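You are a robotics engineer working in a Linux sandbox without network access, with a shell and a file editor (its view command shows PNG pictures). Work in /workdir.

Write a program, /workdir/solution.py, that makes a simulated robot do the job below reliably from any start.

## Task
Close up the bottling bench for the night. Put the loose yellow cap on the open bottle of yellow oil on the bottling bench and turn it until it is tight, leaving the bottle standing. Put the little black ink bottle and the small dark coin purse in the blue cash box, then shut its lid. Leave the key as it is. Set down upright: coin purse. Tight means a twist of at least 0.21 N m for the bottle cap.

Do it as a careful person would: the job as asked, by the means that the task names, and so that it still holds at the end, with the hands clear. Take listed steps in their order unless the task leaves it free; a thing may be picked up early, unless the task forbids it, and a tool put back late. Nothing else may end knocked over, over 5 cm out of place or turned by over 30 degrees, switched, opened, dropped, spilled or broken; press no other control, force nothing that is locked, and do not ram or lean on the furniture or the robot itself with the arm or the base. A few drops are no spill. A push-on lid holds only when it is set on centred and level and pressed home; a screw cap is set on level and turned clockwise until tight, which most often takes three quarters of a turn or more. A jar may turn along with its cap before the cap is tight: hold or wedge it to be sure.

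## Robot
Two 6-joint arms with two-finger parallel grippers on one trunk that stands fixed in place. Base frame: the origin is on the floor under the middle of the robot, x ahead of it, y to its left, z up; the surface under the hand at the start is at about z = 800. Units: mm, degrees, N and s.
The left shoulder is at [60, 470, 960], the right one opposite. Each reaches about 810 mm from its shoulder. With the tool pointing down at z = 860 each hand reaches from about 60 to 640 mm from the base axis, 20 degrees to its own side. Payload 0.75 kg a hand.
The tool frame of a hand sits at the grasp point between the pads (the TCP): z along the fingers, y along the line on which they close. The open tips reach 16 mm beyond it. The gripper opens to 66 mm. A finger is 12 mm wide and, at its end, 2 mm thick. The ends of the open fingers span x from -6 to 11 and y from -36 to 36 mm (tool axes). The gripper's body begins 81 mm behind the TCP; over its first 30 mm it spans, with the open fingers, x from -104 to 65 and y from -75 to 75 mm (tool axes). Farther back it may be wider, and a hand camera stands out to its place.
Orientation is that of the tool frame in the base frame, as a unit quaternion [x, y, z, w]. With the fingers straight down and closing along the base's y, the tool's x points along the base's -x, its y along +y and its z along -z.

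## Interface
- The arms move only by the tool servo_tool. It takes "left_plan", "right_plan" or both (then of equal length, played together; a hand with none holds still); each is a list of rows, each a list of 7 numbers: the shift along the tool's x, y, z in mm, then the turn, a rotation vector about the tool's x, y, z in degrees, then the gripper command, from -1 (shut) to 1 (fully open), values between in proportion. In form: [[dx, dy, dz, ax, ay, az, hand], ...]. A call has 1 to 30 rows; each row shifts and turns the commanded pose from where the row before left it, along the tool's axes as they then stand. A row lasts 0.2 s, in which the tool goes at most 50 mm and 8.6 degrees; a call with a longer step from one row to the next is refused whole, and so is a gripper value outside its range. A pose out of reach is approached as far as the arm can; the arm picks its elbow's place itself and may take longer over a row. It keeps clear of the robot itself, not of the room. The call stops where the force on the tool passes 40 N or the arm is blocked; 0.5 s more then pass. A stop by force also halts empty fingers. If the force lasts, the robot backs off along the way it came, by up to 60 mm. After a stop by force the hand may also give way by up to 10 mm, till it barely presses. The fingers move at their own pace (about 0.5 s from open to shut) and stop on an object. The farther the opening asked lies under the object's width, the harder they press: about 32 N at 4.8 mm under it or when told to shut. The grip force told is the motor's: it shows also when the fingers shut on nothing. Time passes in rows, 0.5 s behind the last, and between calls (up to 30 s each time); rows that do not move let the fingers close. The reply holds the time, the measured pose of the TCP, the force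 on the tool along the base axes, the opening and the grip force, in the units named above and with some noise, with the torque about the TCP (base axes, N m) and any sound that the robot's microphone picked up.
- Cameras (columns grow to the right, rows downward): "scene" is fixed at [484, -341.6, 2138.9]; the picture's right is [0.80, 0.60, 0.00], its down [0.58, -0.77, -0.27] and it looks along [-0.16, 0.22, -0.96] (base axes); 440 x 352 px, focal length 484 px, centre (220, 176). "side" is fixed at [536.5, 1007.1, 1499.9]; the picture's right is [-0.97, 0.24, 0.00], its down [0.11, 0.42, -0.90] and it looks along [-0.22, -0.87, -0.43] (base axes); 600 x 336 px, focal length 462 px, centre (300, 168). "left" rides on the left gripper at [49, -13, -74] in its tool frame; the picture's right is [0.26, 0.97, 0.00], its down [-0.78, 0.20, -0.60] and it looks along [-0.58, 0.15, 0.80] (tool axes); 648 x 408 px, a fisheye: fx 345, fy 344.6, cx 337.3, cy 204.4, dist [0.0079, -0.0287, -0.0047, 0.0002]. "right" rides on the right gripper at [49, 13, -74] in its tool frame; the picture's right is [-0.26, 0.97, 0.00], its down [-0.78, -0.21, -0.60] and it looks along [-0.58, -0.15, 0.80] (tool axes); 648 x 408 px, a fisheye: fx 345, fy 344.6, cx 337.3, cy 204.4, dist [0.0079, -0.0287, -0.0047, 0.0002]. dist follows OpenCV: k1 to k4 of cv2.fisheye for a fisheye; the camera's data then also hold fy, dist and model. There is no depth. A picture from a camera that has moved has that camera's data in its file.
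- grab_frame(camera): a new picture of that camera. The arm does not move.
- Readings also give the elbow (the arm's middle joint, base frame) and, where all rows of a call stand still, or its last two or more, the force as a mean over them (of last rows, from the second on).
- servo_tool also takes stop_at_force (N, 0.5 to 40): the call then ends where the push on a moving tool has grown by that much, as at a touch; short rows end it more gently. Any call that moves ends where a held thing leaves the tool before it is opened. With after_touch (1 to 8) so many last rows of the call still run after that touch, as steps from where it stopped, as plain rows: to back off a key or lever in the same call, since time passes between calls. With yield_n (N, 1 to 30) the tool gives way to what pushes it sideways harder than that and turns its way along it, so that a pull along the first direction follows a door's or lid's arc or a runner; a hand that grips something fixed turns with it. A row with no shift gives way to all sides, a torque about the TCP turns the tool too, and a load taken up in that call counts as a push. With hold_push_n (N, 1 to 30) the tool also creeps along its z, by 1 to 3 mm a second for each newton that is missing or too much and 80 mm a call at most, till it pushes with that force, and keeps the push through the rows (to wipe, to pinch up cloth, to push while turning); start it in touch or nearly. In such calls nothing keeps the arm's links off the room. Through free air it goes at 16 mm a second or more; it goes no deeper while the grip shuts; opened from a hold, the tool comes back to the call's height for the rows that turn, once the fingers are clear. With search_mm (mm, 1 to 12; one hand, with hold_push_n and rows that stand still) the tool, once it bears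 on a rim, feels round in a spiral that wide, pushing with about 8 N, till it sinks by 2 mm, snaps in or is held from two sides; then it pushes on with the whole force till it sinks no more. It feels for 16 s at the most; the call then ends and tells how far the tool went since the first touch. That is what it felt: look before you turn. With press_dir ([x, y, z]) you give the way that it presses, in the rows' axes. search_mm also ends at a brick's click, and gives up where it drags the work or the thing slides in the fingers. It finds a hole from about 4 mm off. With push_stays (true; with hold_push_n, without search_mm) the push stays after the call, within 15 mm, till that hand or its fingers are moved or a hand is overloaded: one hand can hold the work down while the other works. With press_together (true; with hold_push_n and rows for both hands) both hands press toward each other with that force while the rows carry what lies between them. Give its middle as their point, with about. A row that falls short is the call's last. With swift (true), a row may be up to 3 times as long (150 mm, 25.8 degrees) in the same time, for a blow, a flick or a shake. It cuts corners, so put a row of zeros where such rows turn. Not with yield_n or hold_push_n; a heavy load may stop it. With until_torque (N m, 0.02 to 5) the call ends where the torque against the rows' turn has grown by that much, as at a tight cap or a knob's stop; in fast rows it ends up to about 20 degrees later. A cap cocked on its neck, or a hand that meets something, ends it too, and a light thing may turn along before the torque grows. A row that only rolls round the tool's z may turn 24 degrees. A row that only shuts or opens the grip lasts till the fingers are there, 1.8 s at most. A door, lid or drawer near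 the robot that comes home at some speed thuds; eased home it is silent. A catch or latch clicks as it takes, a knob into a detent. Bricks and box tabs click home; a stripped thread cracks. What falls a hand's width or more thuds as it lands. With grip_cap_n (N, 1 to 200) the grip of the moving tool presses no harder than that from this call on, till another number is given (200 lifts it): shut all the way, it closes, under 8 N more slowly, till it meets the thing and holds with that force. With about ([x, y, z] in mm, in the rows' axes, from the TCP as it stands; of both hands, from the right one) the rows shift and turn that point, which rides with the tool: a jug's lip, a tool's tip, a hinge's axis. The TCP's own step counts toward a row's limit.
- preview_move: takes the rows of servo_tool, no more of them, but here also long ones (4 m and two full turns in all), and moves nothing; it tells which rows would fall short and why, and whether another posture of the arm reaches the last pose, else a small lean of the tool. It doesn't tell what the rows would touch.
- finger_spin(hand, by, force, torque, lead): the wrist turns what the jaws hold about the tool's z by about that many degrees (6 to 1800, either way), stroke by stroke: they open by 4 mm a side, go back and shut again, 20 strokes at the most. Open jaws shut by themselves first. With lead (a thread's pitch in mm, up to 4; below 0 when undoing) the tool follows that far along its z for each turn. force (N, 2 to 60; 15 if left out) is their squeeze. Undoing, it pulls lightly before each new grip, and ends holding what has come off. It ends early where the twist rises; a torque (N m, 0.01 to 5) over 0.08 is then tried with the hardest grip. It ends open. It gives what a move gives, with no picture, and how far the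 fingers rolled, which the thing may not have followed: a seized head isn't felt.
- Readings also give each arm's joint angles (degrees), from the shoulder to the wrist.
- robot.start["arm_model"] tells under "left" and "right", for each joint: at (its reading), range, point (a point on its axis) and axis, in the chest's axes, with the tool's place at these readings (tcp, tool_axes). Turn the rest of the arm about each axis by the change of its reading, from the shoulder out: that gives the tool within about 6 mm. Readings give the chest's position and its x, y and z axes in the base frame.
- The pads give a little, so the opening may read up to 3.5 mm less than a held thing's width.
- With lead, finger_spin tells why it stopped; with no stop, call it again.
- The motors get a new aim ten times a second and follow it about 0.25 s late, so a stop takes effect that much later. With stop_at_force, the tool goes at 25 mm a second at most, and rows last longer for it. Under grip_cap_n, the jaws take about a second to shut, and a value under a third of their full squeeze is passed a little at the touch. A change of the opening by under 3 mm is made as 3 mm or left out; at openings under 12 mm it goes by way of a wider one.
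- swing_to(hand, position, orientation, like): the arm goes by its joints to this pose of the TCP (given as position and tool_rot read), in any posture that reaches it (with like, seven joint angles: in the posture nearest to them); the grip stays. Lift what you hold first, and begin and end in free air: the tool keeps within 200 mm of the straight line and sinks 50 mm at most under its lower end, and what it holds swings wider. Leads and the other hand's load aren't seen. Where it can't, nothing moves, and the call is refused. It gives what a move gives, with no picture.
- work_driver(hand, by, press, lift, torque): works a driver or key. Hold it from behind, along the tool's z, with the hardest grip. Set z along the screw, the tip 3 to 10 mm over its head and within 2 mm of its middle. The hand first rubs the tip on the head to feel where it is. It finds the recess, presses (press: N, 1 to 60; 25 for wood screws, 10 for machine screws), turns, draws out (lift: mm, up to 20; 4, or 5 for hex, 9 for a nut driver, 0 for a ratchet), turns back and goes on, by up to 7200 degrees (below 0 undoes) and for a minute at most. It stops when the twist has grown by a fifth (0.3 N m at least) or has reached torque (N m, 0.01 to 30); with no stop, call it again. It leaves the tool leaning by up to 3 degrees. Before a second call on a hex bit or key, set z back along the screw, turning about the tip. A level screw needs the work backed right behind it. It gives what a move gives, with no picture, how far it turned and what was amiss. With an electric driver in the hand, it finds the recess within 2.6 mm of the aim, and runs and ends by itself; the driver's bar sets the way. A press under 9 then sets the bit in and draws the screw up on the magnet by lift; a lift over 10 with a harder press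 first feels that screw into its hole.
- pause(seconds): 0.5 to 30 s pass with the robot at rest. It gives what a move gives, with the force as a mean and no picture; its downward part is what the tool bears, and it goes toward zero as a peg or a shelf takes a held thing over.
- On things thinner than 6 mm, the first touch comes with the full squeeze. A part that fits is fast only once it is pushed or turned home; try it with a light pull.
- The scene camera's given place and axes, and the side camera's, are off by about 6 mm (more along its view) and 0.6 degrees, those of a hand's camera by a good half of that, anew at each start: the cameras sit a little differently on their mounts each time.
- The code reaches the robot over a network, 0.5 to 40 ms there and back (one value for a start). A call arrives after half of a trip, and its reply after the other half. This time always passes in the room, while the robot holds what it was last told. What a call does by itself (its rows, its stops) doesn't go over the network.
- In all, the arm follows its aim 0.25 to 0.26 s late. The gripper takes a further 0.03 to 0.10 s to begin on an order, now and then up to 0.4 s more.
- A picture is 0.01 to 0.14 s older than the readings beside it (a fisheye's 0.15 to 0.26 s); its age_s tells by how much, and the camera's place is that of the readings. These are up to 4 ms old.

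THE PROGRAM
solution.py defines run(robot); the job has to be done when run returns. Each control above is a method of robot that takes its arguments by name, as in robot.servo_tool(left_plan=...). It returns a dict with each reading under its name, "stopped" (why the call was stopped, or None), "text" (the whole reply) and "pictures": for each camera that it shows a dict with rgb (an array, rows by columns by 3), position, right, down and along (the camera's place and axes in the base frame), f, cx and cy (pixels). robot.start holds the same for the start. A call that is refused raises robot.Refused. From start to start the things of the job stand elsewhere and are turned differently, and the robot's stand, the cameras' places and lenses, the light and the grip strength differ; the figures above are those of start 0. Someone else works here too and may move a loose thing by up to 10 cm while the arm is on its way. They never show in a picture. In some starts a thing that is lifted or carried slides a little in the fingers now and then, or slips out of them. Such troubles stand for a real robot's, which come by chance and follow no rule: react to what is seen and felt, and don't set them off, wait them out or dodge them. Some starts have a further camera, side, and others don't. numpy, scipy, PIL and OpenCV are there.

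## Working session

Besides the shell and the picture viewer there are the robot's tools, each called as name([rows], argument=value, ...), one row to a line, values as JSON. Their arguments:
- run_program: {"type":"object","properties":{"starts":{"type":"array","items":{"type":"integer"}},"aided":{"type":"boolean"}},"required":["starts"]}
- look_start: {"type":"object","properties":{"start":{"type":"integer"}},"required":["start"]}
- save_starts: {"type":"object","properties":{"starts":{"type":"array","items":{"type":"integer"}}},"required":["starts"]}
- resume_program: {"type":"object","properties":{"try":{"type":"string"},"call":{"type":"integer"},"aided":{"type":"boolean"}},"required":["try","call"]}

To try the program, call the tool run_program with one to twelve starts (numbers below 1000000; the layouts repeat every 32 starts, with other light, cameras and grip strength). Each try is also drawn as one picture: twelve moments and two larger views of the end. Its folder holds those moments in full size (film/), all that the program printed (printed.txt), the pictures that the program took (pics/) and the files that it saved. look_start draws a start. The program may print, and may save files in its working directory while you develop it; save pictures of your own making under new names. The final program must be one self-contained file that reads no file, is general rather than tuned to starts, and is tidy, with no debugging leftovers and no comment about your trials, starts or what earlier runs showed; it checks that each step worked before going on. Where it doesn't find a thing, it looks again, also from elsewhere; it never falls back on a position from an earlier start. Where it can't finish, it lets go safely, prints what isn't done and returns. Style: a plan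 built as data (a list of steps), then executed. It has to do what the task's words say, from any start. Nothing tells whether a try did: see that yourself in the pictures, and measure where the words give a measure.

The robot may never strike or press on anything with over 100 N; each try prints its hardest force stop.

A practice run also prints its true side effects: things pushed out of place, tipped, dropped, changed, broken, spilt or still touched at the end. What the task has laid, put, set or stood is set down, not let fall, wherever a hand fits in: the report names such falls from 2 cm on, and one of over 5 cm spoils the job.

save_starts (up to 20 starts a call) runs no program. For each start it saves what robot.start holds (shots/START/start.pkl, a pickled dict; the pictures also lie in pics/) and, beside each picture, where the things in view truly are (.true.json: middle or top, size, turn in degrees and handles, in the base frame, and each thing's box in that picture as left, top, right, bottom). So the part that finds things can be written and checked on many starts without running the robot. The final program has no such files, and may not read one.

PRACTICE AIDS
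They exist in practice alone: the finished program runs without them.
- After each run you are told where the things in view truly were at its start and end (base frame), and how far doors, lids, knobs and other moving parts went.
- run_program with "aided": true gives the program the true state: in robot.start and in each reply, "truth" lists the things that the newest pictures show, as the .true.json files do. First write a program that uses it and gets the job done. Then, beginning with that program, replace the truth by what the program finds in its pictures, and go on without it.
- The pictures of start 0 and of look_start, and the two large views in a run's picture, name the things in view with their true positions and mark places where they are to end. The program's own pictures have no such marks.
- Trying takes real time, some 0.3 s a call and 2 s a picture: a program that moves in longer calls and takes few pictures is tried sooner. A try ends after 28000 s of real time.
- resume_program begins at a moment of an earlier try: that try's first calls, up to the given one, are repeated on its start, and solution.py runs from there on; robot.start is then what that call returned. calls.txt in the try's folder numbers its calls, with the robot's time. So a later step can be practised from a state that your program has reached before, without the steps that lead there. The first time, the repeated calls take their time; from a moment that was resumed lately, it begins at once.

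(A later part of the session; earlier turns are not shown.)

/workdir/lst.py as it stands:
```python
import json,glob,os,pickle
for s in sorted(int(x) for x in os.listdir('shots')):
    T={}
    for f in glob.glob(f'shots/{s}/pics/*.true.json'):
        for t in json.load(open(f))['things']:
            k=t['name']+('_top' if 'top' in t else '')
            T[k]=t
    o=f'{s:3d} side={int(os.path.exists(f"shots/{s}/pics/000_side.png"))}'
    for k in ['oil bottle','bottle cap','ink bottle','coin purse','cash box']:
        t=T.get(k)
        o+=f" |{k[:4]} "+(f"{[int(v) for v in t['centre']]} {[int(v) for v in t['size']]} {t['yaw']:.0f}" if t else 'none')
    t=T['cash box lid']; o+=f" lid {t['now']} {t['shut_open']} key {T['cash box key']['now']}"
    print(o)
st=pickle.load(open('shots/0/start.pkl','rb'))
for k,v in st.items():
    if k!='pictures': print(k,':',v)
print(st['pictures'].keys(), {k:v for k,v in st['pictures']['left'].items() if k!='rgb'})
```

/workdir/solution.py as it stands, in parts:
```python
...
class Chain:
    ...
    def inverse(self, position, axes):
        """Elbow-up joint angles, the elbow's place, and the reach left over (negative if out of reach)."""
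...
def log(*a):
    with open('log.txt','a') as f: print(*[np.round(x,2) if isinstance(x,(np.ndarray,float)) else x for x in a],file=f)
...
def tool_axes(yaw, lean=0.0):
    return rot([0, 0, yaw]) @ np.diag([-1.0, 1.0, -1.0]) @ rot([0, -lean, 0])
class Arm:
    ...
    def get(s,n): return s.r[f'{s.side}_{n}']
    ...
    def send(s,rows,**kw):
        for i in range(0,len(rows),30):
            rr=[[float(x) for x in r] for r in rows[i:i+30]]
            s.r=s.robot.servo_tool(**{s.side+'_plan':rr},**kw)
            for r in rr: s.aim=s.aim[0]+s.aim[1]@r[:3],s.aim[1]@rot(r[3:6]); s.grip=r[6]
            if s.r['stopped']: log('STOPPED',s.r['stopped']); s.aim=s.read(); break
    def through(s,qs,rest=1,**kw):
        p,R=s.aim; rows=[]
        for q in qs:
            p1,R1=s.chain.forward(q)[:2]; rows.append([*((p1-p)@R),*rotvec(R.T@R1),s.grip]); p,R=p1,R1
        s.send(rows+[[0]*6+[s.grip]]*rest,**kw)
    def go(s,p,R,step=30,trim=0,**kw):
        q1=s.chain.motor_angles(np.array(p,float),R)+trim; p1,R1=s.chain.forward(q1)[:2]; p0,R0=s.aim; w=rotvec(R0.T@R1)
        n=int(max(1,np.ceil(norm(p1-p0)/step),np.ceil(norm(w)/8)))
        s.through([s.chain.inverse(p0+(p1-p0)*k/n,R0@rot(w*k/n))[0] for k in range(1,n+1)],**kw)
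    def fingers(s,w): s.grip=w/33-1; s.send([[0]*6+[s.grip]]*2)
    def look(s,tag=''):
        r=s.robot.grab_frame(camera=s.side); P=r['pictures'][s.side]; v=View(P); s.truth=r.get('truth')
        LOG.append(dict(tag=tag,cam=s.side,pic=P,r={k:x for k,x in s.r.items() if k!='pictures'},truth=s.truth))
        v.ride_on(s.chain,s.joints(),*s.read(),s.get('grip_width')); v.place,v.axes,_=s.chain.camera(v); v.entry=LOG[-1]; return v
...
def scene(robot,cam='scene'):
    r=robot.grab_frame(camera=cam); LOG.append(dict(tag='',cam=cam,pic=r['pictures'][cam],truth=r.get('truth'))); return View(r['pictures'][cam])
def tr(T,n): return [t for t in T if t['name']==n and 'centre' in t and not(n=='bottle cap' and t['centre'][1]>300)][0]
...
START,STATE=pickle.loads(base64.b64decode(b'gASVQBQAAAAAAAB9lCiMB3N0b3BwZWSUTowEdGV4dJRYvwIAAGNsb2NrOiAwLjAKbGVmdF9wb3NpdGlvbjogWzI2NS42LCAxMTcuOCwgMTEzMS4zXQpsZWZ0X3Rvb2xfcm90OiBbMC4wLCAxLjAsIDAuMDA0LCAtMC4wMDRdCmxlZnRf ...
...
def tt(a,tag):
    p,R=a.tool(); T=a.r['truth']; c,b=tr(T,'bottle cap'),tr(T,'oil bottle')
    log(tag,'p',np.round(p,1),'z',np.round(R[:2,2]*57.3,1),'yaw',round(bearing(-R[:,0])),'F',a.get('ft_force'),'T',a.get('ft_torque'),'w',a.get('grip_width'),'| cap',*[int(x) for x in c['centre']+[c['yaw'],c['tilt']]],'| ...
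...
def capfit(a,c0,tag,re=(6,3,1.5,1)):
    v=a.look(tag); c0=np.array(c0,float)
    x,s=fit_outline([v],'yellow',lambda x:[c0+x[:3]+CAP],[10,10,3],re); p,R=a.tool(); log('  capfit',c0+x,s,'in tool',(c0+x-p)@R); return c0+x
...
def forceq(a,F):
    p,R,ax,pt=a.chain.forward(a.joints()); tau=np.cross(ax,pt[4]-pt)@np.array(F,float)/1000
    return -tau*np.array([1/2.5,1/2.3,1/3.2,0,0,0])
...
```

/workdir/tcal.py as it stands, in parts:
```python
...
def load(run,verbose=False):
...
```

```bash
cd /workdir && cat $(ls -d runs/*|tail -1)/log.txt | tr -d '\n' | sed 's/\(turn\|push\)/\n\1/g' | tr -s ' '
```

```text
aim-q [-0.07 -1.62 0.79 0. -0.29 1.58]
push p [ 381.8 -169.6 1030.8] z [-0.1 -0.1] yaw 169 F [4.9, 3.8, 20.8] T [-0.03, 0.24, 0.05] w 30.0 | cap 385 -175 1020 -121 0 | bot 385 -175 -151 0
turn p [ 381.8 -169.5 1030.8] z [ 0. -0.2] yaw 166 F [-2.7, -3.2, 12.3] T [0.13, -0.11, 0.22] w 30.0 | cap 385 -175 1020 -124 0 | bot 385 -175 -151 0 aim-q [-0.02 1.24 1.2 0.18 -0.31 2.1 ]
turn p [ 381.5 -169.7 1030.8] z [-0.3 -0.4] yaw 163 F [-10.3, -8.8, 6.5] T [0.27, -0.27, 0.11] w 30.0 | cap 384 -175 1020 -127 0 | bot 384 -175 -153 0 aim-q [-0.04 0.81 1.44 0.16 -0.78 1.99]
turn p [ 381.3 -168.9 1030.9] z [-0.4 -0.2] yaw 160 F [1.0, 2.3, 14.1] T [-0.06, 0.26, 0.13] w 30.0 | cap 384 -174 1020 -130 0 | bot 384 -174 -155 0 aim-q [-0. 0.55 1.6 -0.07 -0.75 2.1 ]
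turn p [ 380.8 -168. 1030.8] z [-0.3 -0.2] yaw 157 F [-4.8, -4.7, 7.5] T [0.35, -0.13, 0.13] w 30.0 | cap 383 -173 1020 -133 0 | bot 383 -173 -159 0 aim-q [-0.12 0.43 1.46 -0.02 -0.62 1.65]
turn p [ 380.7 -167.9 1030.8] z [-0.3 -0.1] yaw 154 F [5.2, 4.2, 15.9] T [-0.05, 0.32, 0.21] w 30.0 | cap 383 -173 1020 -135 0 | bot 383 -173 -160 0 aim-q [-0.12 0.4 1.45 -0.08 -0.54 2.19]
turn p [ 380.8 -167.7 1030.8] z [-0.1 -0. ] yaw 152 F [-0.3, -0.1, 11.1] T [-0.12, 0.31, 0.22] w 30.0 | cap 384 -173 1020 -138 0 | bot 384 -173 -163 0 aim-q [-0.17 0.36 1.25 -0.03 -0.4 2.32]
turn p [ 381. -167.5 1030.8] z [-0. -0.] yaw 149 F [5.5, 6.4, 13.9] T [-0.12, 0.41, 0.19] w 30.0 | cap 384 -173 1020 -141 0 | bot 384 -173 -166 0 aim-q [-0.19 0.32 1.18 0.03 -0.27 2.53]
turn p [ 381.2 -167.5 1030.8] z [0. 0.1] yaw 146 F [4.9, 4.8, 14.0] T [-0.16, 0.38, 0.19] w 30.0 | cap 384 -173 1020 -144 0 | bot 384 -173 -169 0 aim-q [-0.12 0.39 1.08 -0.01 -0.22 2.34]
turn p [ 381.3 -167.8 1030.8] z [-0. 0.] yaw 143 F [-2.4, -1.8, 8.6] T [-0.09, 0.22, 0.23] w 30.0 | cap 384 -173 1020 -147 0 | bot 384 -173 -172 0 aim-q [-0.08 0.4 0.99 0.01 -0.27 2.36]
turn p [ 381.3 -167.8 1030.8] z [ 0.1 -0.1] yaw 139 F [-1.0, -1.1, 11.4] T [0.0, 0.17, 0.19] w 30.0 | cap 384 -173 1020 -150 0 | bot 384 -173 -175 0 aim-q [-0.12 0.38 1.01 0.14 -0.26 2.21]
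turn p [ 381.5 -167.6 1030.7] z [ 0.1 -0. ] yaw 137 F [-3.1, -3.5, 6.8] T [0.23, -0.1, 0.23] w 30.0 | cap 384 -173 1020 -153 0 | bot 384 -173 -178 0 aim-q [-0.12 0.25 0.99 0.11 -0.2 2.29]
turn p [ 381.4 -167.7 1030.7] z [ 0.1 -0.1] yaw 134 F [4.8, 5.3, 12.7] T [-0.11, 0.27, 0.19] w 30.0 | cap 384 -173 1020 -156 0 | bot 384 -173 180 0 aim-q [-0.14 0.27 1.07 0.13 -0.24 2.4 ]
turn p [ 381.5 -167.6 1030.6] z [-0.1 0.1] yaw 130 F [0.5, 0.2, 10.5] T [-0.09, 0.27, 0.18] w 30.0 | cap 384 -173 1020 -159 0 | bot 384 -173 176 0 aim-q [-0.01 0.29 1.06 -0.11 -0.28 2.13]
turn p [ 381.6 -167.7 1030.7] z [-0.1 0.2] yaw 127 F [0.1, 0.1, 9.8] T [-0.04, 0.2, 0.22] w 30.0 | cap 384 -173 1020 -162 0 | bot 384 -173 173 0 aim-q [ 0.01 0.33 1. -0.13 -0.21 2.18]
turn p [ 381.6 -167.8 1030.7] z [-0. -0.] yaw 125 F [0.1, -0.2, 9.6] T [-0.05, 0.15, 0.2] w 30.0 | cap 384 -173 1020 -165 0 | bot 384 -173 171 0 aim-q [-0.06 0.28 1.1 0.04 -0.36 2.4 ]
turn p [ 381.7 -167.9 1030.7] z [-0. 0.] yaw 122 F [-0.3, -0.1, 10.8] T [-0.03, 0.15, 0.18] w 30.0 | cap 384 -173 1020 -168 0 | bot 384 -173 168 0 aim-q [-0.04 0.35 1.04 0.02 -0.27 2.55]
turn p [ 381.7 -167.9 1030.7] z [ 0.1 -0.1] yaw 119 F [0.0, -0.5, 9.5] T [0.0, 0.18, 0.2] w 30.0 | cap 384 -173 1020 -171 0 | bot 384 -173 165 0 aim-q [-0.1 0.29 1.03 0.15 -0.29 2.56]
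turn p [ 381.8 -167.9 1030.7] z [0. 0.] yaw 116 F [0.5, -0.6, 9.8] T [-0.02, 0.15, 0.2] w 30.0 | cap 384 -173 1020 -174 0 | bot 384 -173 162 0 aim-q [-0.05 0.31 1.03 0.03 -0.25 2.54]
turn p [ 381.9 -168. 1030.6] z [-0.1 0. ] yaw 112 F [0.2, 0.0, 11.6] T [-0.04, 0.27, 0.2] w 30.0 | cap 385 -173 1020 -177 0 | bot 385 -173 159 0 aim-q [-0.02 0.27 1.1 -0.06 -0.34 2.3 ]
turn p [ 381.9 -168.1 1030.6] z [0. 0.] yaw 109 F [1.1, -0.2, 11.3] T [-0.09, 0.26, 0.16] w 30.0 | cap 385 -174 1020 180 0 | bot 385 -174 156 0 aim-q [-0.07 0.28 0.94 0.05 -0.21 2.23]
push p [ 382. -168.4 1030.5] z [-0. 0.1] yaw 109 F [2.0, 2.9, 23.2] T [-0.02, 0.04, 0.17] w 30.0 | cap 385 -174 1020 180 0 | bot 385 -174 155 0
turn p [ 382.1 -168.8 1030.5] z [-0.1 -0. ] yaw 107 F [-4.9, -5.5, 17.2] T [0.29, -0.17, 0.26] w 30.0 | cap 385 -174 1020 177 0 | bot 385 -174 153 0 aim-q [-0.07 1.9 1.75 -0.03 -0.39 2.56]
turn p [ 382.1 -168.8 1030.4] z [-0.2 -0.1] yaw 104 F [7.1, 5.7, 26.6] T [-0.07, 0.39, 0.28] w 30.0 | cap 385 -174 1020 175 0 | bot 385 -174 153 0 aim-q [-0.11 1.79 1.84 -0.02 -0.43 2.53]
turn p [ 382.1 -168.8 1030.1] z [-0. -0.1] yaw 101 F [-2.3, -3.4, 18.2] T [0.19, 0.13, 0.27] w 30.0 | cap 385 -174 1020 172 0 | bot 385 -174 151 0 aim-q [-0.18 1.79 1.56 0.1 -0.27 2.63]
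turn p [ 382.2 -169. 1029.9] z [-0.2 -0. ] yaw 97 F [1.7, 2.5, 23.0] T [-0.05, 0.38, 0.23] w 29.8 | cap 385 -174 1020 170 0 | bot 385 -174 149 0 aim-q [-0.1 1.72 1.62 -0.12 -0.32 2.35]
turn p [ 382.2 -169. 1029.8] z [-0.1 -0.1] yaw 95 F [-5.6, -6.0, 16.2] T [0.36, -0.1, 0.32] w 29.8 | cap 385 -174 1020 168 0 | bot 385 -174 148 0 aim-q [-0.13 1.64 1.56 0.01 -0.34 2.78]
turn p [ 382.2 -169.3 1029.7] z [-0.1 -0.2] yaw 92 F [-4.6, -4.4, 15.4] T [0.34, -0.13, 0.29] w 29.8 | cap 385 -175 1020 166 0 | bot 385 -175 145 0 aim-q [-0.18 1.59 1.61 0.14 -0.36 2.58]
turn p [ 382.3 -169.8 1029.6] z [-0.3 -0.3] yaw 89 F [-2.0, -3.0, 18.2] T [0.2, -0.28, 0.29] w 29.5 | cap 385 -175 1020 163 0 | bot 385 -175 144 0 aim-q [-0.09 1.57 1.8 0.03 -0.53 2.94]
turn p [ 382.4 -170. 1029.4] z [-0.1 -0.3] yaw 86 F [-0.4, -0.8, 19.8] T [0.29, 0.07, 0.25] w 29.5 | cap 385 -175 1020 161 0 | bot 385 -175 141 0 aim-q [-0.15 1.61 1.71 0.16 -0.4 2.58]
turn p [ 382.4 -169.9 1029.4] z [-0.3 -0. ] yaw 83 F [3.4, 4.8, 24.3] T [0.01, 0.29, 0.35] w 29.5 | cap 385 -175 1020 158 0 | bot 385 -175 139 0 aim-q [-0.03 1.64 1.64 -0.17 -0.29 2.88]
turn p [ 382.5 -170. 1029.2] z [-0.3 -0.2] yaw 79 F [9.5, 7.9, 26.5] T [-0.24, 0.38, 0.27] w 29.5 | cap 385 -175 1020 155 0 | bot 385 -175 136 0 aim-q [-0.01 1.56 1.57 -0.05 -0.34 2.58]
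turn p [ 382.6 -170.1 1029.1] z [-0.2 -0.1] yaw 77 F [3.0, 3.0, 22.9] T [-0.22, 0.38, 0.3] w 29.5 | cap 385 -175 1020 153 0 | bot 385 -175 134 0 aim-q [-0.03 1.67 1.32 -0.03 -0.22 2.97]
turn p [ 382.7 -170. 1029.1] z [-0. -0.2] yaw 74 F [-5.0, -4.2, 16.1] T [0.19, -0.01, 0.28] w 29.5 | cap 385 -175 1020 150 0 | bot 385 -175 131 0 aim-q [-0.09 1.66 1.23 0.11 -0.16 2.71]
turn p [ 382.6 -169.7 1029.1] z [-0.1 -0.1] yaw 70 F [6.0, 4.4, 24.7] T [-0.16, 0.38, 0.29] w 29.5 | cap 385 -175 1020 147 0 | bot 385 -175 128 0 aim-q [-0.07 1.6 1.4 0.01 -0.22 2.51]
turn p [ 382.7 -169.7 1029.1] z [-0.2 -0.2] yaw 68 F [-5.2, -5.4, 14.9] T [0.13, -0.02, 0.25] w 29.5 | cap 385 -175 1020 144 0 | bot 385 -175 125 0 aim-q [-0.1 1.55 1.36 0.02 -0.29 2.62]
turn p [ 382.8 -169.8 1029. ] z [-0. -0.3] yaw 65 F [2.6, 1.5, 21.9] T [-0.14, 0.41, 0.28] w 29.5 | cap 385 -175 1020 142 0 | bot 385 -175 123 0 aim-q [-0.17 1.61 1.41 0.17 -0.2 2.84]
turn p [ 382.8 -169.9 1028.9] z [-0.2 -0.1] yaw 62 F [0.2, -0.1, 20.6] T [-0.02, 0.22, 0.32] w 29.5 | cap 385 -175 1020 139 0 | bot 385 -175 120 0 aim-q [-0.1 1.62 1.33 -0.04 -0.18 2.86]
turn p [ 382.9 -170. 1028.9] z [-0.2 -0.1] yaw 59 F [-0.6, -0.9, 19.4] T [0.06, 0.13, 0.32] w 29.5 | cap 385 -175 1020 136 0 | bot 385 -175 117 0 aim-q [-0.09 1.56 1.36 -0.03 -0.24 2.85]
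turn p [ 382.9 -170.1 1028.8] z [-0.2 -0.3] yaw 56 F [-1.4, -1.2, 19.2] T [0.07, 0.14, 0.32] w 29.5 | cap 385 -175 1020 133 0 | bot 385 -175 114 0 aim-q [-0.15 1.52 1.41 0.09 -0.31 2.98]
turn p [ 382.9 -170.2 1028.7] z [-0.1 -0.3] yaw 53 F [-1.6, -1.1, 19.9] T [0.05, 0.16, 0.31] w 29.5 | cap 385 -176 1020 130 0 | bot 385 -175 111 0 aim-q [-0.16 1.56 1.33 0.13 -0.2 2.74]
turn p [ 382.9 -170.3 1028.6] z [-0.1 -0.3] yaw 50 F [-0.6, -1.0, 19.2] T [0.08, 0.17, 0.32] w 29.5 | cap 386 -176 1020 127 0 | bot 386 -176 108 0 aim-q [-0.13 1.47 1.36 0.14 -0.25 2.88]
```

```bash
cd /workdir && cat > parts/exp4.py <<'E'
def main(robot):
    a=Arm(robot,'right',START); a.chain.error,a.aim=STATE; a.grip=-1; a.look('0'); e6=np.eye(6)[5]; c=[382,-169,1020.5]
    q=a.chain.inverse(*a.aim)[0]
    for F in (5,15,24,28):
        q=q+.7*forceq(a,[0,0,F]-np.array(a.get('ft_force'))); a.through([q]); tt(a,'push')
    for k in range(12):
        q=q+e6*3+.25*forceq(a,[0,0,F]-np.array(a.get('ft_force')))
        a.through([q]); tt(a,'turn')
        if a.r['stopped'] or tr(a.r['truth'],'oil bottle')['tilt']>3: break
    q=a.chain.inverse(*a.aim)[0]
    for F in (5,0,0):
        q=q+.7*forceq(a,[0,0,F]-np.array(a.get('ft_force'))); a.through([q]); tt(a,'unload')
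    a.fingers(46); a.send([[0,0,-15,0,0,0,a.grip]]+[[0]*6+[a.grip]])
    for k in range(4):
        c=capfit(a,c,'at'); a.send([[0,0,0,0,0,20,a.grip]]*4+[[0]*6+[a.grip]]*2) if k<3 else 0; tt(a,'free')
E
cat parts/{p0_head,p1_kin,p2_view,p3_map,p4a,p5x,res,expc,exp4}.py > solution.py
```

```text
(no output)
```

resume_program(try="010_start14", call=152, aided=true)

```text
start 14: the program ran to its end; ended at 245 s after 29 calls; force stops 0; side effects: none; picture: runs/013_start14/film.png
truly, at the start (base frame, mm): oil bottle middle [378.0, -183.0, 912.0], turned -94.0 degrees; coin purse middle [307.0, 230.0, 832.0], turned -96.0 degrees; cash box top [416.0, 22.0, 804.0], turned 172.0 degrees; ink bottle middle [500.0, 230.0, 824.0], turned -90.0 degrees; cash box lid middle [405.0, -64.0, 945.0], turned to 76.0 degrees (shut 0.0, open 105.0); cash box key middle [424.0, 110.0, 830.0], turned to 90.0 degrees (shut 0.0, open 90.0); cash box middle [416.0, 21.0, 829.0], turned 172.0 degrees; lid middle [500.0, 230.0, 845.0], turned -90.0 degrees; bottle cap middle [420.0, -300.0, 807.0], turned -90.0 degrees
truly, at the end (base frame, mm): oil bottle middle [386.0, -175.0, 912.0], turned -168.0 degrees; coin purse middle [307.0, 230.0, 832.0], turned -96.0 degrees; cash box top [416.0, 22.0, 804.0], turned 172.0 degrees; ink bottle middle [500.0, 230.0, 824.0], turned -90.0 degrees; cash box lid middle [405.0, -64.0, 945.0], turned to 76.0 degrees (shut 0.0, open 105.0); bottle cap middle [386.0, -175.0, 1020.0], turned -149.0 degrees; cash box middle [416.0, 21.0, 829.0], turned 172.0 degrees; index card middle [620.0, -130.0, 800.0], turned -81.0 degrees; plus key middle [592.0, -6.0, 817.0], slid to -0.0 (shut 0.0, open 2.0); cash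 box key middle [424.0, 110.0, 830.0], turned to 90.0 degrees (shut 0.0, open 90.0); equals key middle [592.0, 18.0, 817.0], slid to -0.0 (shut 0.0, open 2.0); minus key middle [615.0, -6.0, 817.0], slid to -0.0 (shut 0.0, open 2.0); 0 key middle [592.0, 42.0, 817.0], slid to -0.0 (shut 0.0, open 2.0); 3 key middle [615.0, 18.0, 817.0], slid to -0.0 (shut 0.0, open 2.0); sponge middle [630.0, -350.0, 816.0]; times key middle [639.0, -6.0, 817.0], slid to -0.0 (shut 0.0, open 2.0)
truly, parts that move: cash box lid turns from 0 (shut) to 105 (open) degrees: 76 at the start, 76 to 76 on the way, 76 at the end; cash box key turns from 0 (shut) to 90 (open) degrees: 90 at the start, 90 to 90 on the way, 90 at the end; plus key slides from 0 (shut) to 2 (open) mm: -0 at the start, -0 to -0 on the way, -0 at the end; equals key slides from 0 (shut) to 2 (open) mm: -0 at the start, -0 to -0 on the way, -0 at the end; minus key slides from 0 (shut) to 2 (open) mm: -0 at the start, -0 to -0 on the way, -0 at the end; 0 key slides from 0 (shut) to 2 (open) mm: -0 at the start, -0 to -0 on the way, -0 at the end; 3 key slides from 0 (shut) to 2 (open) mm: -0 at the start, -0 to -0 on the way, -0 at the end; times key slides from 0 (shut) to 2 (open) mm: -0 at the start, -0 to -0 on the way, -0 at the end
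```

```bash
cd /workdir && cat $(ls -d runs/*|tail -1)/log.txt | tr -s ' '
```

```text
push p [ 381.5 -169.5 1031. ] z [-0.2 -0.1] yaw 169 F [0.8, 0.3, 4.5] T [-0.11, 0.11, 0.03] w 30.0 | cap 385 -175 1020 -121 0 | bot 385 -175 -151 0
push p [ 381.8 -169.6 1030.7] z [-0.1 -0.1] yaw 169 F [3.6, 1.7, 18.5] T [-0.08, 0.3, -0.03] w 30.0 | cap 385 -175 1020 -121 0 | bot 385 -175 -151 0
push p [ 381.9 -169.6 1030.8] z [-0.1 -0.1] yaw 168 F [-1.0, -0.5, 26.6] T [-0.09, 0.28, 0.06] w 30.0 | cap 385 -175 1020 -121 0 | bot 385 -175 -151 0
push p [ 382. -169.5 1030.8] z [-0.1 -0.1] yaw 168 F [2.2, 1.2, 29.6] T [-0.12, 0.27, 0.01] w 30.0 | cap 385 -175 1020 -121 0 | bot 385 -175 -151 0
turn p [ 382. -169.5 1030.8] z [-0.1 -0.2] yaw 166 F [-0.4, -0.5, 28.1] T [0.1, 0.24, 0.2] w 30.0 | cap 385 -175 1020 -124 0 | bot 385 -175 -151 0
turn p [ 382. -169.4 1030.8] z [-0.1 -0.1] yaw 163 F [1.5, 1.1, 28.3] T [0.07, 0.14, 0.24] w 30.0 | cap 385 -175 1020 -126 0 | bot 385 -175 -151 0
turn p [ 382. -169.4 1030.8] z [-0.1 -0. ] yaw 161 F [-0.8, -0.8, 26.9] T [0.12, 0.17, 0.29] w 30.0 | cap 385 -175 1020 -128 0 | bot 385 -175 -151 0
turn p [ 381.9 -169.5 1030.5] z [-0.1 -0.1] yaw 158 F [4.3, 3.4, 30.1] T [-0.08, 0.34, 0.29] w 30.0 | cap 385 -175 1020 -130 0 | bot 385 -175 -151 0
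turn p [ 382.1 -169.6 1030.1] z [-0.1 -0.3] yaw 154 F [-0.7, -1.3, 26.1] T [0.06, 0.19, 0.28] w 29.8 | cap 385 -175 1020 -132 0 | bot 385 -175 -152 0
turn p [ 382.1 -169.7 1029.8] z [-0. -0.2] yaw 152 F [-0.2, -0.3, 26.8] T [0.02, 0.25, 0.31] w 29.5 | cap 385 -175 1020 -134 0 | bot 385 -175 -153 0
turn p [ 382.2 -169.6 1029.5] z [-0.3 -0. ] yaw 149 F [1.5, 1.5, 29.8] T [-0.08, 0.44, 0.29] w 29.5 | cap 385 -175 1020 -136 0 | bot 385 -175 -155 0
turn p [ 382.3 -169.8 1029.2] z [-0.2 -0.2] yaw 146 F [4.8, 5.0, 30.6] T [-0.08, 0.32, 0.29] w 29.5 | cap 385 -175 1020 -138 0 | bot 385 -175 -157 0
turn p [ 382.1 -169.9 1028.8] z [-0.2 -0.2] yaw 143 F [-1.9, -1.0, 25.2] T [0.03, 0.12, 0.34] w 29.5 | cap 385 -175 1020 -141 0 | bot 385 -175 -159 0
turn p [ 382.1 -169.9 1028.5] z [-0.3 -0.3] yaw 140 F [0.9, 0.5, 27.4] T [0.03, 0.23, 0.31] w 29.5 | cap 385 -175 1020 -143 0 | bot 385 -175 -161 0
turn p [ 382.1 -169.7 1028.1] z [-0.2 -0.4] yaw 137 F [4.1, 2.3, 30.6] T [-0.11, 0.35, 0.35] w 29.5 | cap 385 -175 1020 -146 0 | bot 385 -175 -163 0
turn p [ 382.1 -169.9 1027.6] z [-0.3 -0.4] yaw 134 F [-1.7, -1.3, 25.3] T [-0.01, 0.11, 0.29] w 29.5 | cap 385 -175 1020 -148 0 | bot 385 -175 -166 0
unload p [ 382. -169.8 1027.7] z [-0.4 -0.2] yaw 133 F [1.7, 1.5, 6.0] T [-0.37, 0.17, 0.05] w 29.5 | cap 385 -175 1020 -149 0 | bot 385 -175 -167 0
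unload p [ 382.6 -169.7 1030.1] z [-0.3 -0.1] yaw 132 F [-10.6, -9.6, -3.6] T [0.02, -0.07, 0.02] w 29.5 | cap 386 -176 1022 -149 0 | bot 386 -175 -167 0
unload p [ 382.8 -169.8 1030.1] z [-0.3 -0.1] yaw 132 F [-4.5, -3.6, -0.6] T [-0.11, -0.05, -0.01] w 29.5 | cap 386 -176 1022 -149 0 | bot 386 -175 -167 0
 capfit [ 382.93 -168.92 1020.34] 0.98 in tool [-0.31 -1.25 24.1 ]
free p [ 382.5 -170. 1044.6] z [-0.3 -0. ] yaw 52 F [5.9, 4.2, 0.8] T [-0.02, 0.08, 0.04] w 45.6 | cap 386 -175 1020 -149 0 | bot 386 -175 -168 0
 capfit [ 383.08 -168.94 1020.1 ] 0.99 in tool [-1.26 0.04 24.45]
free p [ 382.5 -170.2 1044.6] z [-0.4 -0.1] yaw -27 F [1.2, 1.9, -3.5] T [-0.11, -0.03, 0.08] w 45.6 | cap 386 -175 1020 -149 0 | bot 386 -175 -168 0
 capfit [ 383.18 -169.13 1019.75] 0.96 in tool [-0.22 1.35 24.8 ]
free p [ 383.3 -169.8 1044.7] z [-0.1 -0.1] yaw -107 F [9.2, 8.1, 4.1] T [-0.18, 0.27, 0.01] w 45.6 | cap 386 -175 1020 -149 0 | bot 386 -175 -168 0
 capfit [ 382.92 -168.98 1019.76] 0.96 in tool [ 0.74 -0.55 24.97]
free p [ 383.3 -169.8 1044.7] z [-0.1 -0.1] yaw -107 F [9.2, 8.1, 4.1] T [-0.18, 0.27, 0.01] w 45.6 | cap 386 -175 1020 -149 0 | bot 386 -175 -168 0
```

```bash
cd /workdir && python3 - <<'E'
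import pickle,glob
S=pickle.load(open('shots/14/start.pkl','rb'))
print(list(S.keys())); print(S['text'][-600:])
for r in sorted(glob.glob('runs/*/data.pkl')):
    D=pickle.load(open(r,'rb'))
    print(r,[max([l['r'][s+'_finger_force'] for l in D['log'] if 'r' in l]+[0]) for s in('left','right')])
E
ls runs/003_start0; grep -i "finger" runs/003_start0/printed.txt | head; python3 lst.py | cut -c1-170
```

```text
['stopped', 'text', 'clock', 'left_position', 'left_tool_rot', 'left_ft_force', 'left_ft_torque', 'left_grip_width', 'left_finger_force', 'left_joint angles', 'left_elbow', 'right_position', 'right_tool_rot', 'right_ft_force', 'right_ft_torque', 'right_grip_width', 'right_finger_force', 'right_joint angles', 'right_elbow', 'chest position', 'chest axes', 'pictures', 'arm_model']
: [0.5, -0.3, -0.9]
left_ft_torque: [0.0, -0.04, 0.02]
left_grip_width: 66.0
left_finger_force: 0.1
left_joint angles: [59.7, 12.7, 0.0, 59.5, 0.2, 108.4, 59.7]
left_elbow: [123.1, 363.1, 1239.0]
right_position: [268.8, -110.3, 1152.3]
right_tool_rot: [0.0, 1.0, -0.006, -0.003]
right_ft_force: [0.5, -0.1, -0.8]
right_ft_torque: [0.05, -0.02, 0.02]
right_grip_width: 66.0
right_finger_force: 0.1
right_joint angles: [59.9, 17.0, 0.0, 48.9, 0.0, 114.9, 59.9]
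right_elbow: [133.0, -345.0, 1228.9]
chest position: [0.0, 0.1, 960.0]
chest axes: [[1.0, -0.0002, 0.0], [0.0002, 1.0, 0.0], [0.0, 0.0, 1.0]]
runs/004_start14/data.pkl [18.6, 19.1]
runs/004_start15/data.pkl [25.4, 25.7]
runs/004_start3/data.pkl [21.9, 21.7]
runs/005_start14/data.pkl [0.1, 24.3]
runs/006_start14/data.pkl [0.2, 24.5]
runs/008_start14/data.pkl [0.1, 23.9]
runs/009_start14/data.pkl [0, 0]
runs/010_start14/data.pkl [0.1, 24.0]
runs/011_start14/data.pkl [0.2, 23.6]
runs/012_start14/data.pkl [0.2, 23.6]
runs/013_start14/data.pkl [0.2, 23.6]
calls.txt
film
film.png
pics
printed.txt
solution.py
left_finger_force: 0.0
right_finger_force: 0.1
dict_keys(['stopped', 'text', 'clock', 'left_position', 'left_tool_rot', 'left_ft_force', 'left_mean force', 'left_ft_torque', 'left_grip_width', 'left_finger_force', 'left_joint angles', 'left_elbow', 'right_position', 'right_tool_rot', 'right_ft_force', 'right_mean force', 'right_ft_torque', 'right_grip_width', 'right_finger_force', 'right_joint angles', 'right_elbow', "right joints allow a turn about the tool's z of", 'chest position', 'chest axes', 'truth', 'pictures'])
left_finger_force: 0.1
right_finger_force: 0.2
  0 side=1 |oil  [343, -203, 912] [63, 60, 224] -93 |bott [370, -300, 807] [31, 31, 15] -90 |ink  [450, 230, 824] [27, 27, 48] -90 |coin [278, 117, 832] [70, 26, 65] -82 
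  2 side=1 |oil  [287, -323, 912] [63, 60, 224] -159 |bott [370, -350, 807] [31, 31, 15] -90 |ink  [450, 180, 824] [27, 27, 48] -90 |coin [400, 275, 832] [70, 26, 65] -99
  3 side=1 |oil  [362, -218, 912] [63, 60, 224] -14 |bott [420, -350, 807] [31, 31, 15] -90 |ink  [500, 180, 824] [27, 27, 48] -90 |coin [337, 247, 832] [70, 26, 65] -158
  4 side=1 |oil  [439, -237, 912] [63, 60, 224] 3 |bott [420, -300, 807] [31, 31, 15] -90 |ink  [500, 230, 824] [27, 27, 48] -90 |coin [380, 221, 832] [70, 26, 65] 141 |c
  5 side=1 |oil  [577, -212, 912] [63, 60, 224] 162 |bott none |ink  [550, 280, 824] [27, 27, 48] -90 |coin [477, 212, 832] [70, 26, 65] -178 |cash [433, 24, 829] [250, 1
  6 side=1 |oil  [389, -364, 912] [63, 60, 224] 81 |bott [690, 370, 1020] [31, 31, 15] 30 |ink  [550, 180, 824] [27, 27, 48] -90 |coin [373, 120, 832] [70, 26, 65] 7 |cas
  7 side=1 |oil  [499, -218, 912] [63, 60, 224] 98 |bott [420, -300, 807] [31, 31, 15] -90 |ink  [500, 230, 824] [27, 27, 48] -90 |coin [367, 262, 832] [70, 26, 65] -45 |
  8 side=1 |oil  [344, -317, 912] [63, 60, 224] 52 |bott [420, -300, 807] [31, 31, 15] -90 |ink  [500, 230, 824] [27, 27, 48] -90 |coin [478, 302, 832] [70, 26, 65] -151 
  9 side=1 |oil  [380, -243, 912] [63, 60, 224] -117 |bott [470, -250, 807] [31, 31, 15] -90 |ink  [550, 280, 824] [27, 27, 48] -90 |coin [488, 334, 832] [70, 26, 65] -44
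 10 side=1 |oil  [492, -329, 912] [63, 60, 224] 77 |bott [420, -300, 807] [31, 31, 15] -90 |ink  [500, 230, 824] [27, 27, 48] -90 |coin [351, 323, 832] [70, 26, 65] -96 |
 11 side=1 |oil  [355, -116, 912] [63, 60, 224] -26 |bott [420, -250, 807] [31, 31, 15] -90 |ink  [500, 280, 824] [27, 27, 48] -90 |coin [335, 268, 832] [70, 26, 65] 24 |
 12 side=1 |oil  [457, -222, 912] [63, 60, 224] 32 |bott [420, -350, 807] [31, 31, 15] -90 |ink  [500, 180, 824] [27, 27, 48] -90 |coin [381, 195, 832] [70, 26, 65] 63 |c
 13 side=1 |oil  [393, -180, 912] [63, 60, 224] 118 |bott [420, -250, 807] [31, 31, 15] -90 |ink  [500, 280, 824] [27, 27, 48] -90 |coin [378, 303, 832] [70, 26, 65] 56 |
 14 side=1 |oil  [378, -183, 912] [63, 60, 224] -94 |bott [420, -300, 807] [31, 31, 15] -90 |ink  [500, 230, 824] [27, 27, 48] -90 |coin [307, 230, 832] [70, 26, 65] -96 
 15 side=1 |oil  [381, -135, 912] [63, 60, 224] 13 |bott [370, -300, 807] [31, 31, 15] -90 |ink  [450, 230, 824] [27, 27, 48] -90 |coin [370, 232, 832] [70, 26, 65] -140 
 16 side=1 |oil  [401, -274, 912] [63, 60, 224] 48 |bott [420, -350, 807] [31, 31, 15] -90 |ink  [500, 180, 824] [27, 27, 48] -90 |coin [323, 93, 832] [70, 26, 65] -83 |c
 17 side=1 |oil  [514, -268, 912] [63, 60, 224] 102 |bott [420, -300, 807] [31, 31, 15] -90 |ink  [500, 230, 824] [27, 27, 48] -90 |coin [337, 210, 832] [70, 26, 65] 166 
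 18 side=1 |oil  [418, -185, 912] [63, 60, 224] -92 |bott [470, -300, 807] [31, 31, 15] -90 |ink  [550, 230, 824] [27, 27, 48] -90 |coin [400, 206, 832] [70, 26, 65] -111
 19 side=1 |oil  [459, -197, 912] [63, 60, 224] 82 |bott [470, -300, 807] [31, 31, 15] -90 |ink  [550, 230, 824] [27, 27, 48] -90 |coin [509, 327, 832] [70, 26, 65] 8 |ca
 20 side=1 |oil  [534, -247, 912] [63, 60, 224] -69 |bott none |ink  [500, 280, 824] [27, 27, 48] -90 |coin [495, 342, 832] [70, 26, 65] -50 |cash [457, 20, 829] [250, 17
 21 side=1 |oil  [501, -360, 912] [63, 60, 224] 106 |bott [420, -300, 807] [31, 31, 15] -90 |ink  [500, 230, 824] [27, 27, 48] -90 |coin [412, 262, 832] [70, 26, 65] -41 
 22 side=1 |oil  [487, -299, 912] [63, 60, 224] -88 |bott [370, -300, 807] [31, 31, 15] -90 |ink  [450, 230, 824] [27, 27, 48] -90 |coin [451, 293, 832] [70, 26, 65] 8 |c
 23 side=1 |oil  [492, -294, 912] [63, 60, 224] -26 |bott [420, -250, 807] [31, 31, 15] -90 |ink  [500, 280, 824] [27, 27, 48] -90 |coin [325, 342, 832] [70, 26, 65] 177 
 24 side=1 |oil  [493, -267, 912] [63, 60, 224] 28 |bott none |ink  [500, 230, 824] [27, 27, 48] -90 |coin [466, 314, 832] [70, 26, 65] 54 |cash [435, -12, 829] [250, 177
 25 side=1 |oil  [493, -281, 912] [63, 60, 224] -106 |bott [420, -250, 807] [31, 31, 15] -90 |ink  [500, 280, 824] [27, 27, 48] -90 |coin [483, 383, 832] [70, 26, 65] 98 
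 26 side=1 |oil  [332, -139, 912] [63, 60, 224] -92 |bott [420, -250, 807] [31, 31, 15] -90 |ink  [500, 280, 824] [27, 27, 48] -90 |coin [427, 295, 832] [70, 26, 65] -41 
 27 side=1 |oil  [528, -232, 912] [63, 60, 224] 88 |bott [420, -300, 807] [31, 31, 15] -90 |ink  [500, 230, 824] [27, 27, 48] -90 |coin [361, 220, 832] [70, 26, 65] 113 |
 28 side=1 |oil  [507, -162, 912] [63, 60, 224] 61 |bott [420, -250, 807] [31, 31, 15] -90 |ink  [500, 280, 824] [27, 27, 48] -90 |coin [386, 227, 832] [70, 26, 65] -166 
 29 side=1 |oil  [551, -181, 912] [63, 60, 224] -29 |bott none |ink  [500, 280, 824] [27, 27, 48] -90 |coin [337, 252, 832] [70, 26, 65] 141 |cash [446, 14, 829] [250, 17
 30 side=1 |oil  [411, -251, 912] [63, 60, 224] 9 |bott [370, -350, 807] [31, 31, 15] -90 |ink  [450, 180, 824] [27, 27, 48] -90 |coin [299, 93, 832] [70, 26, 65] 175 |ca
 31 side=1 |oil  [507, -350, 912] [63, 60, 224] 167 |bott [420, -300, 807] [31, 31, 15] -90 |ink  [500, 230, 824] [27, 27, 48] -90 |coin [312, 213, 832] [70, 26, 65] 115 
 32 side=1 |oil  [343, -203, 912] [63, 60, 224] -93 |bott [370, -300, 807] [31, 31, 15] -90 |ink  [450, 230, 824] [27, 27, 48] -90 |coin [278, 117, 832] [70, 26, 65] -82 
 34 side=1 |oil  [287, -323, 912] [63, 60, 224] -159 |bott [370, -350, 807] [31, 31, 15] -90 |ink  [450, 180, 824] [27, 27, 48] -90 |coin [400, 275, 832] [70, 26, 65] -99
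 35 side=1 |oil  [362, -218, 912] [63, 60, 224] -14 |bott [420, -350, 807] [31, 31, 15] -90 |ink  [500, 180, 824] [27, 27, 48] -90 |coin [337, 247, 832] [70, 26, 65] -158
 36 side=1 |oil  [439, -237, 912] [63, 60, 224] 3 |bott [420, -300, 807] [31, 31, 15] -90 |ink  [500, 230, 824] [27, 27, 48] -90 |coin [380, 221, 832] [70, 26, 65] 141 |c
 37 side=1 |oil  [577, -212, 912] [63, 60, 224] 162 |bott none |ink  [550, 280, 824] [27, 27, 48] -90 |coin [477, 212, 832] [70, 26, 65] -178 |cash [433, 24, 829] [250, 1
 38 side=1 |oil  [389, -364, 912] [63, 60, 224] 81 |bott [470, -350, 807] [31, 31, 15] -90 |ink  [550, 180, 824] [27, 27, 48] -90 |coin [373, 120, 832] [70, 26, 65] 7 |ca
 39 side=1 |oil  [499, -218, 912] [63, 60, 224] 98 |bott [420, -300, 807] [31, 31, 15] -90 |ink  [500, 230, 824] [27, 27, 48] -90 |coin [367, 262, 832] [70, 26, 65] -45 |
stopped : None
text : clock: 0.0
left_position: [276.7, 88.8, 1130.8]
left_tool_rot: [0.0, 1.0, 0.006, -0.004]
left_ft_force: [-0.4, 0.1, 0.1]
left_ft_torque: [-0.01, 0.0, 0.01]
left_grip_width: 66.0
left_finger_force: 0.0
left_joint angles: [60.4, 21.0, 0.0, 47.2, 0.0, 112.7, 60.3]
left_elbow: [141.0, 328.0, 1219.0]
right_position: [264.4, -119.4, 1131.1]
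right_tool_rot: [0.001, 1.0, -0.005, -0.002]
right_ft_force: [0.6, -0.1, -0.4]
right_ft_torque: [-0.01, -0.01, 0.03]
right_grip_width: 66.0
right_finger_force: 0.0
right_joint angles: [59.8, 12.3, 0.0, 60.2, 0.0, 108.2, 59.8]
right_elbow: [120.8, -365.1, 1240.0]
chest position: [0.1, 0.2, 960.1]
chest axes: [[1.0, 0.0, 0.0], [0.0, 1.0, 0.0], [0.0, 0.0, 1.0]]
clock : 0.0
left_position : [276.7, 88.8, 1130.8]
left_tool_rot : [0.0, 1.0, 0.006, -0.004]
left_ft_force : [-0.4, 0.1, 0.1]
left_ft_torque : [-0.01, 0.0, 0.01]
left_grip_width : 66.0
left_finger_force : 0.0
left_joint angles : [60.4, 21.0, 0.0, 47.2, 0.0, 112.7, 60.3]
left_elbow : [141.0, 328.0, 1219.0]
right_position : [264.4, -119.4, 1131.1]
right_tool_rot : [0.001, 1.0, -0.005, -0.002]
right_ft_force : [0.6, -0.1, -0.4]
right_ft_torque : [-0.01, -0.01, 0.03]
right_grip_width : 66.0
right_finger_force : 0.0
right_joint angles : [59.8, 12.3, 0.0, 60.2, 0.0, 108.2, 59.8]
right_elbow : [120.8, -365.1, 1240.0]
chest position : [0.1, 0.2, 960.1]
chest axes : [[1.0, 0.0, 0.0], [0.0, 1.0, 0.0], [0.0, 0.0, 1.0]]
arm_model : {'left': {'at': [60.38, 20.95, 0.0, 47.2, 0.04, 112.71, 60.31], 'range': [[-175.0, 175.0], [-104.0, 70.0], [0.0, 0.0], [2.0, 178.0], [-175.0, 175.0], [-105.0,
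dict_keys(['scene', 'right', 'left', 'side']) {'position': array([ 228.3,   76. , 1205. ]), 'right': array([-0.2543,  0.9671,  0.0132]), 'down': array([0.7799, 0.197 , 0.
```

```bash
cd /workdir && cat > parts/exp5.py <<'E'
def main(robot):
    L,a=Arm(robot,'left'),Arm(robot,'right')
    L.go([250,500,1160],tool_axes(0),step=45); a.go([250,-500,1160],tool_axes(0),step=45)
    scene(robot)
    for b,s in((a,1),(L,-1)):
        for p,yaw in[([330,-420,1150],0),([350,-300,1110],-40),([480,-320,1110],0),([420,-400,1110],70),([350,-300,1110],70),([330,-220,1130],10)]:
            b.go(np.array(p)*[1,s,1],tool_axes(yaw*s),rest=2,step=45); b.look('cal')
        b.go([250,-500*s,1160],tool_axes(0),step=45)
    T=[]
    for d in(1,1,1,1,-1,-1,-1,-1):
        a.send([[0,0,0,0,0,4*d,-1],[0]*6+[-1]]); T.append(a.get('ft_torque')[2])
    log('grip',a.get('finger_force'),a.get('grip_width'),T)
E
cat parts/{p0_head,p1_kin,p2_view,p3_map,p4a,p5x,expc,exp5}.py > solution.py
```

```text
(no output)
```

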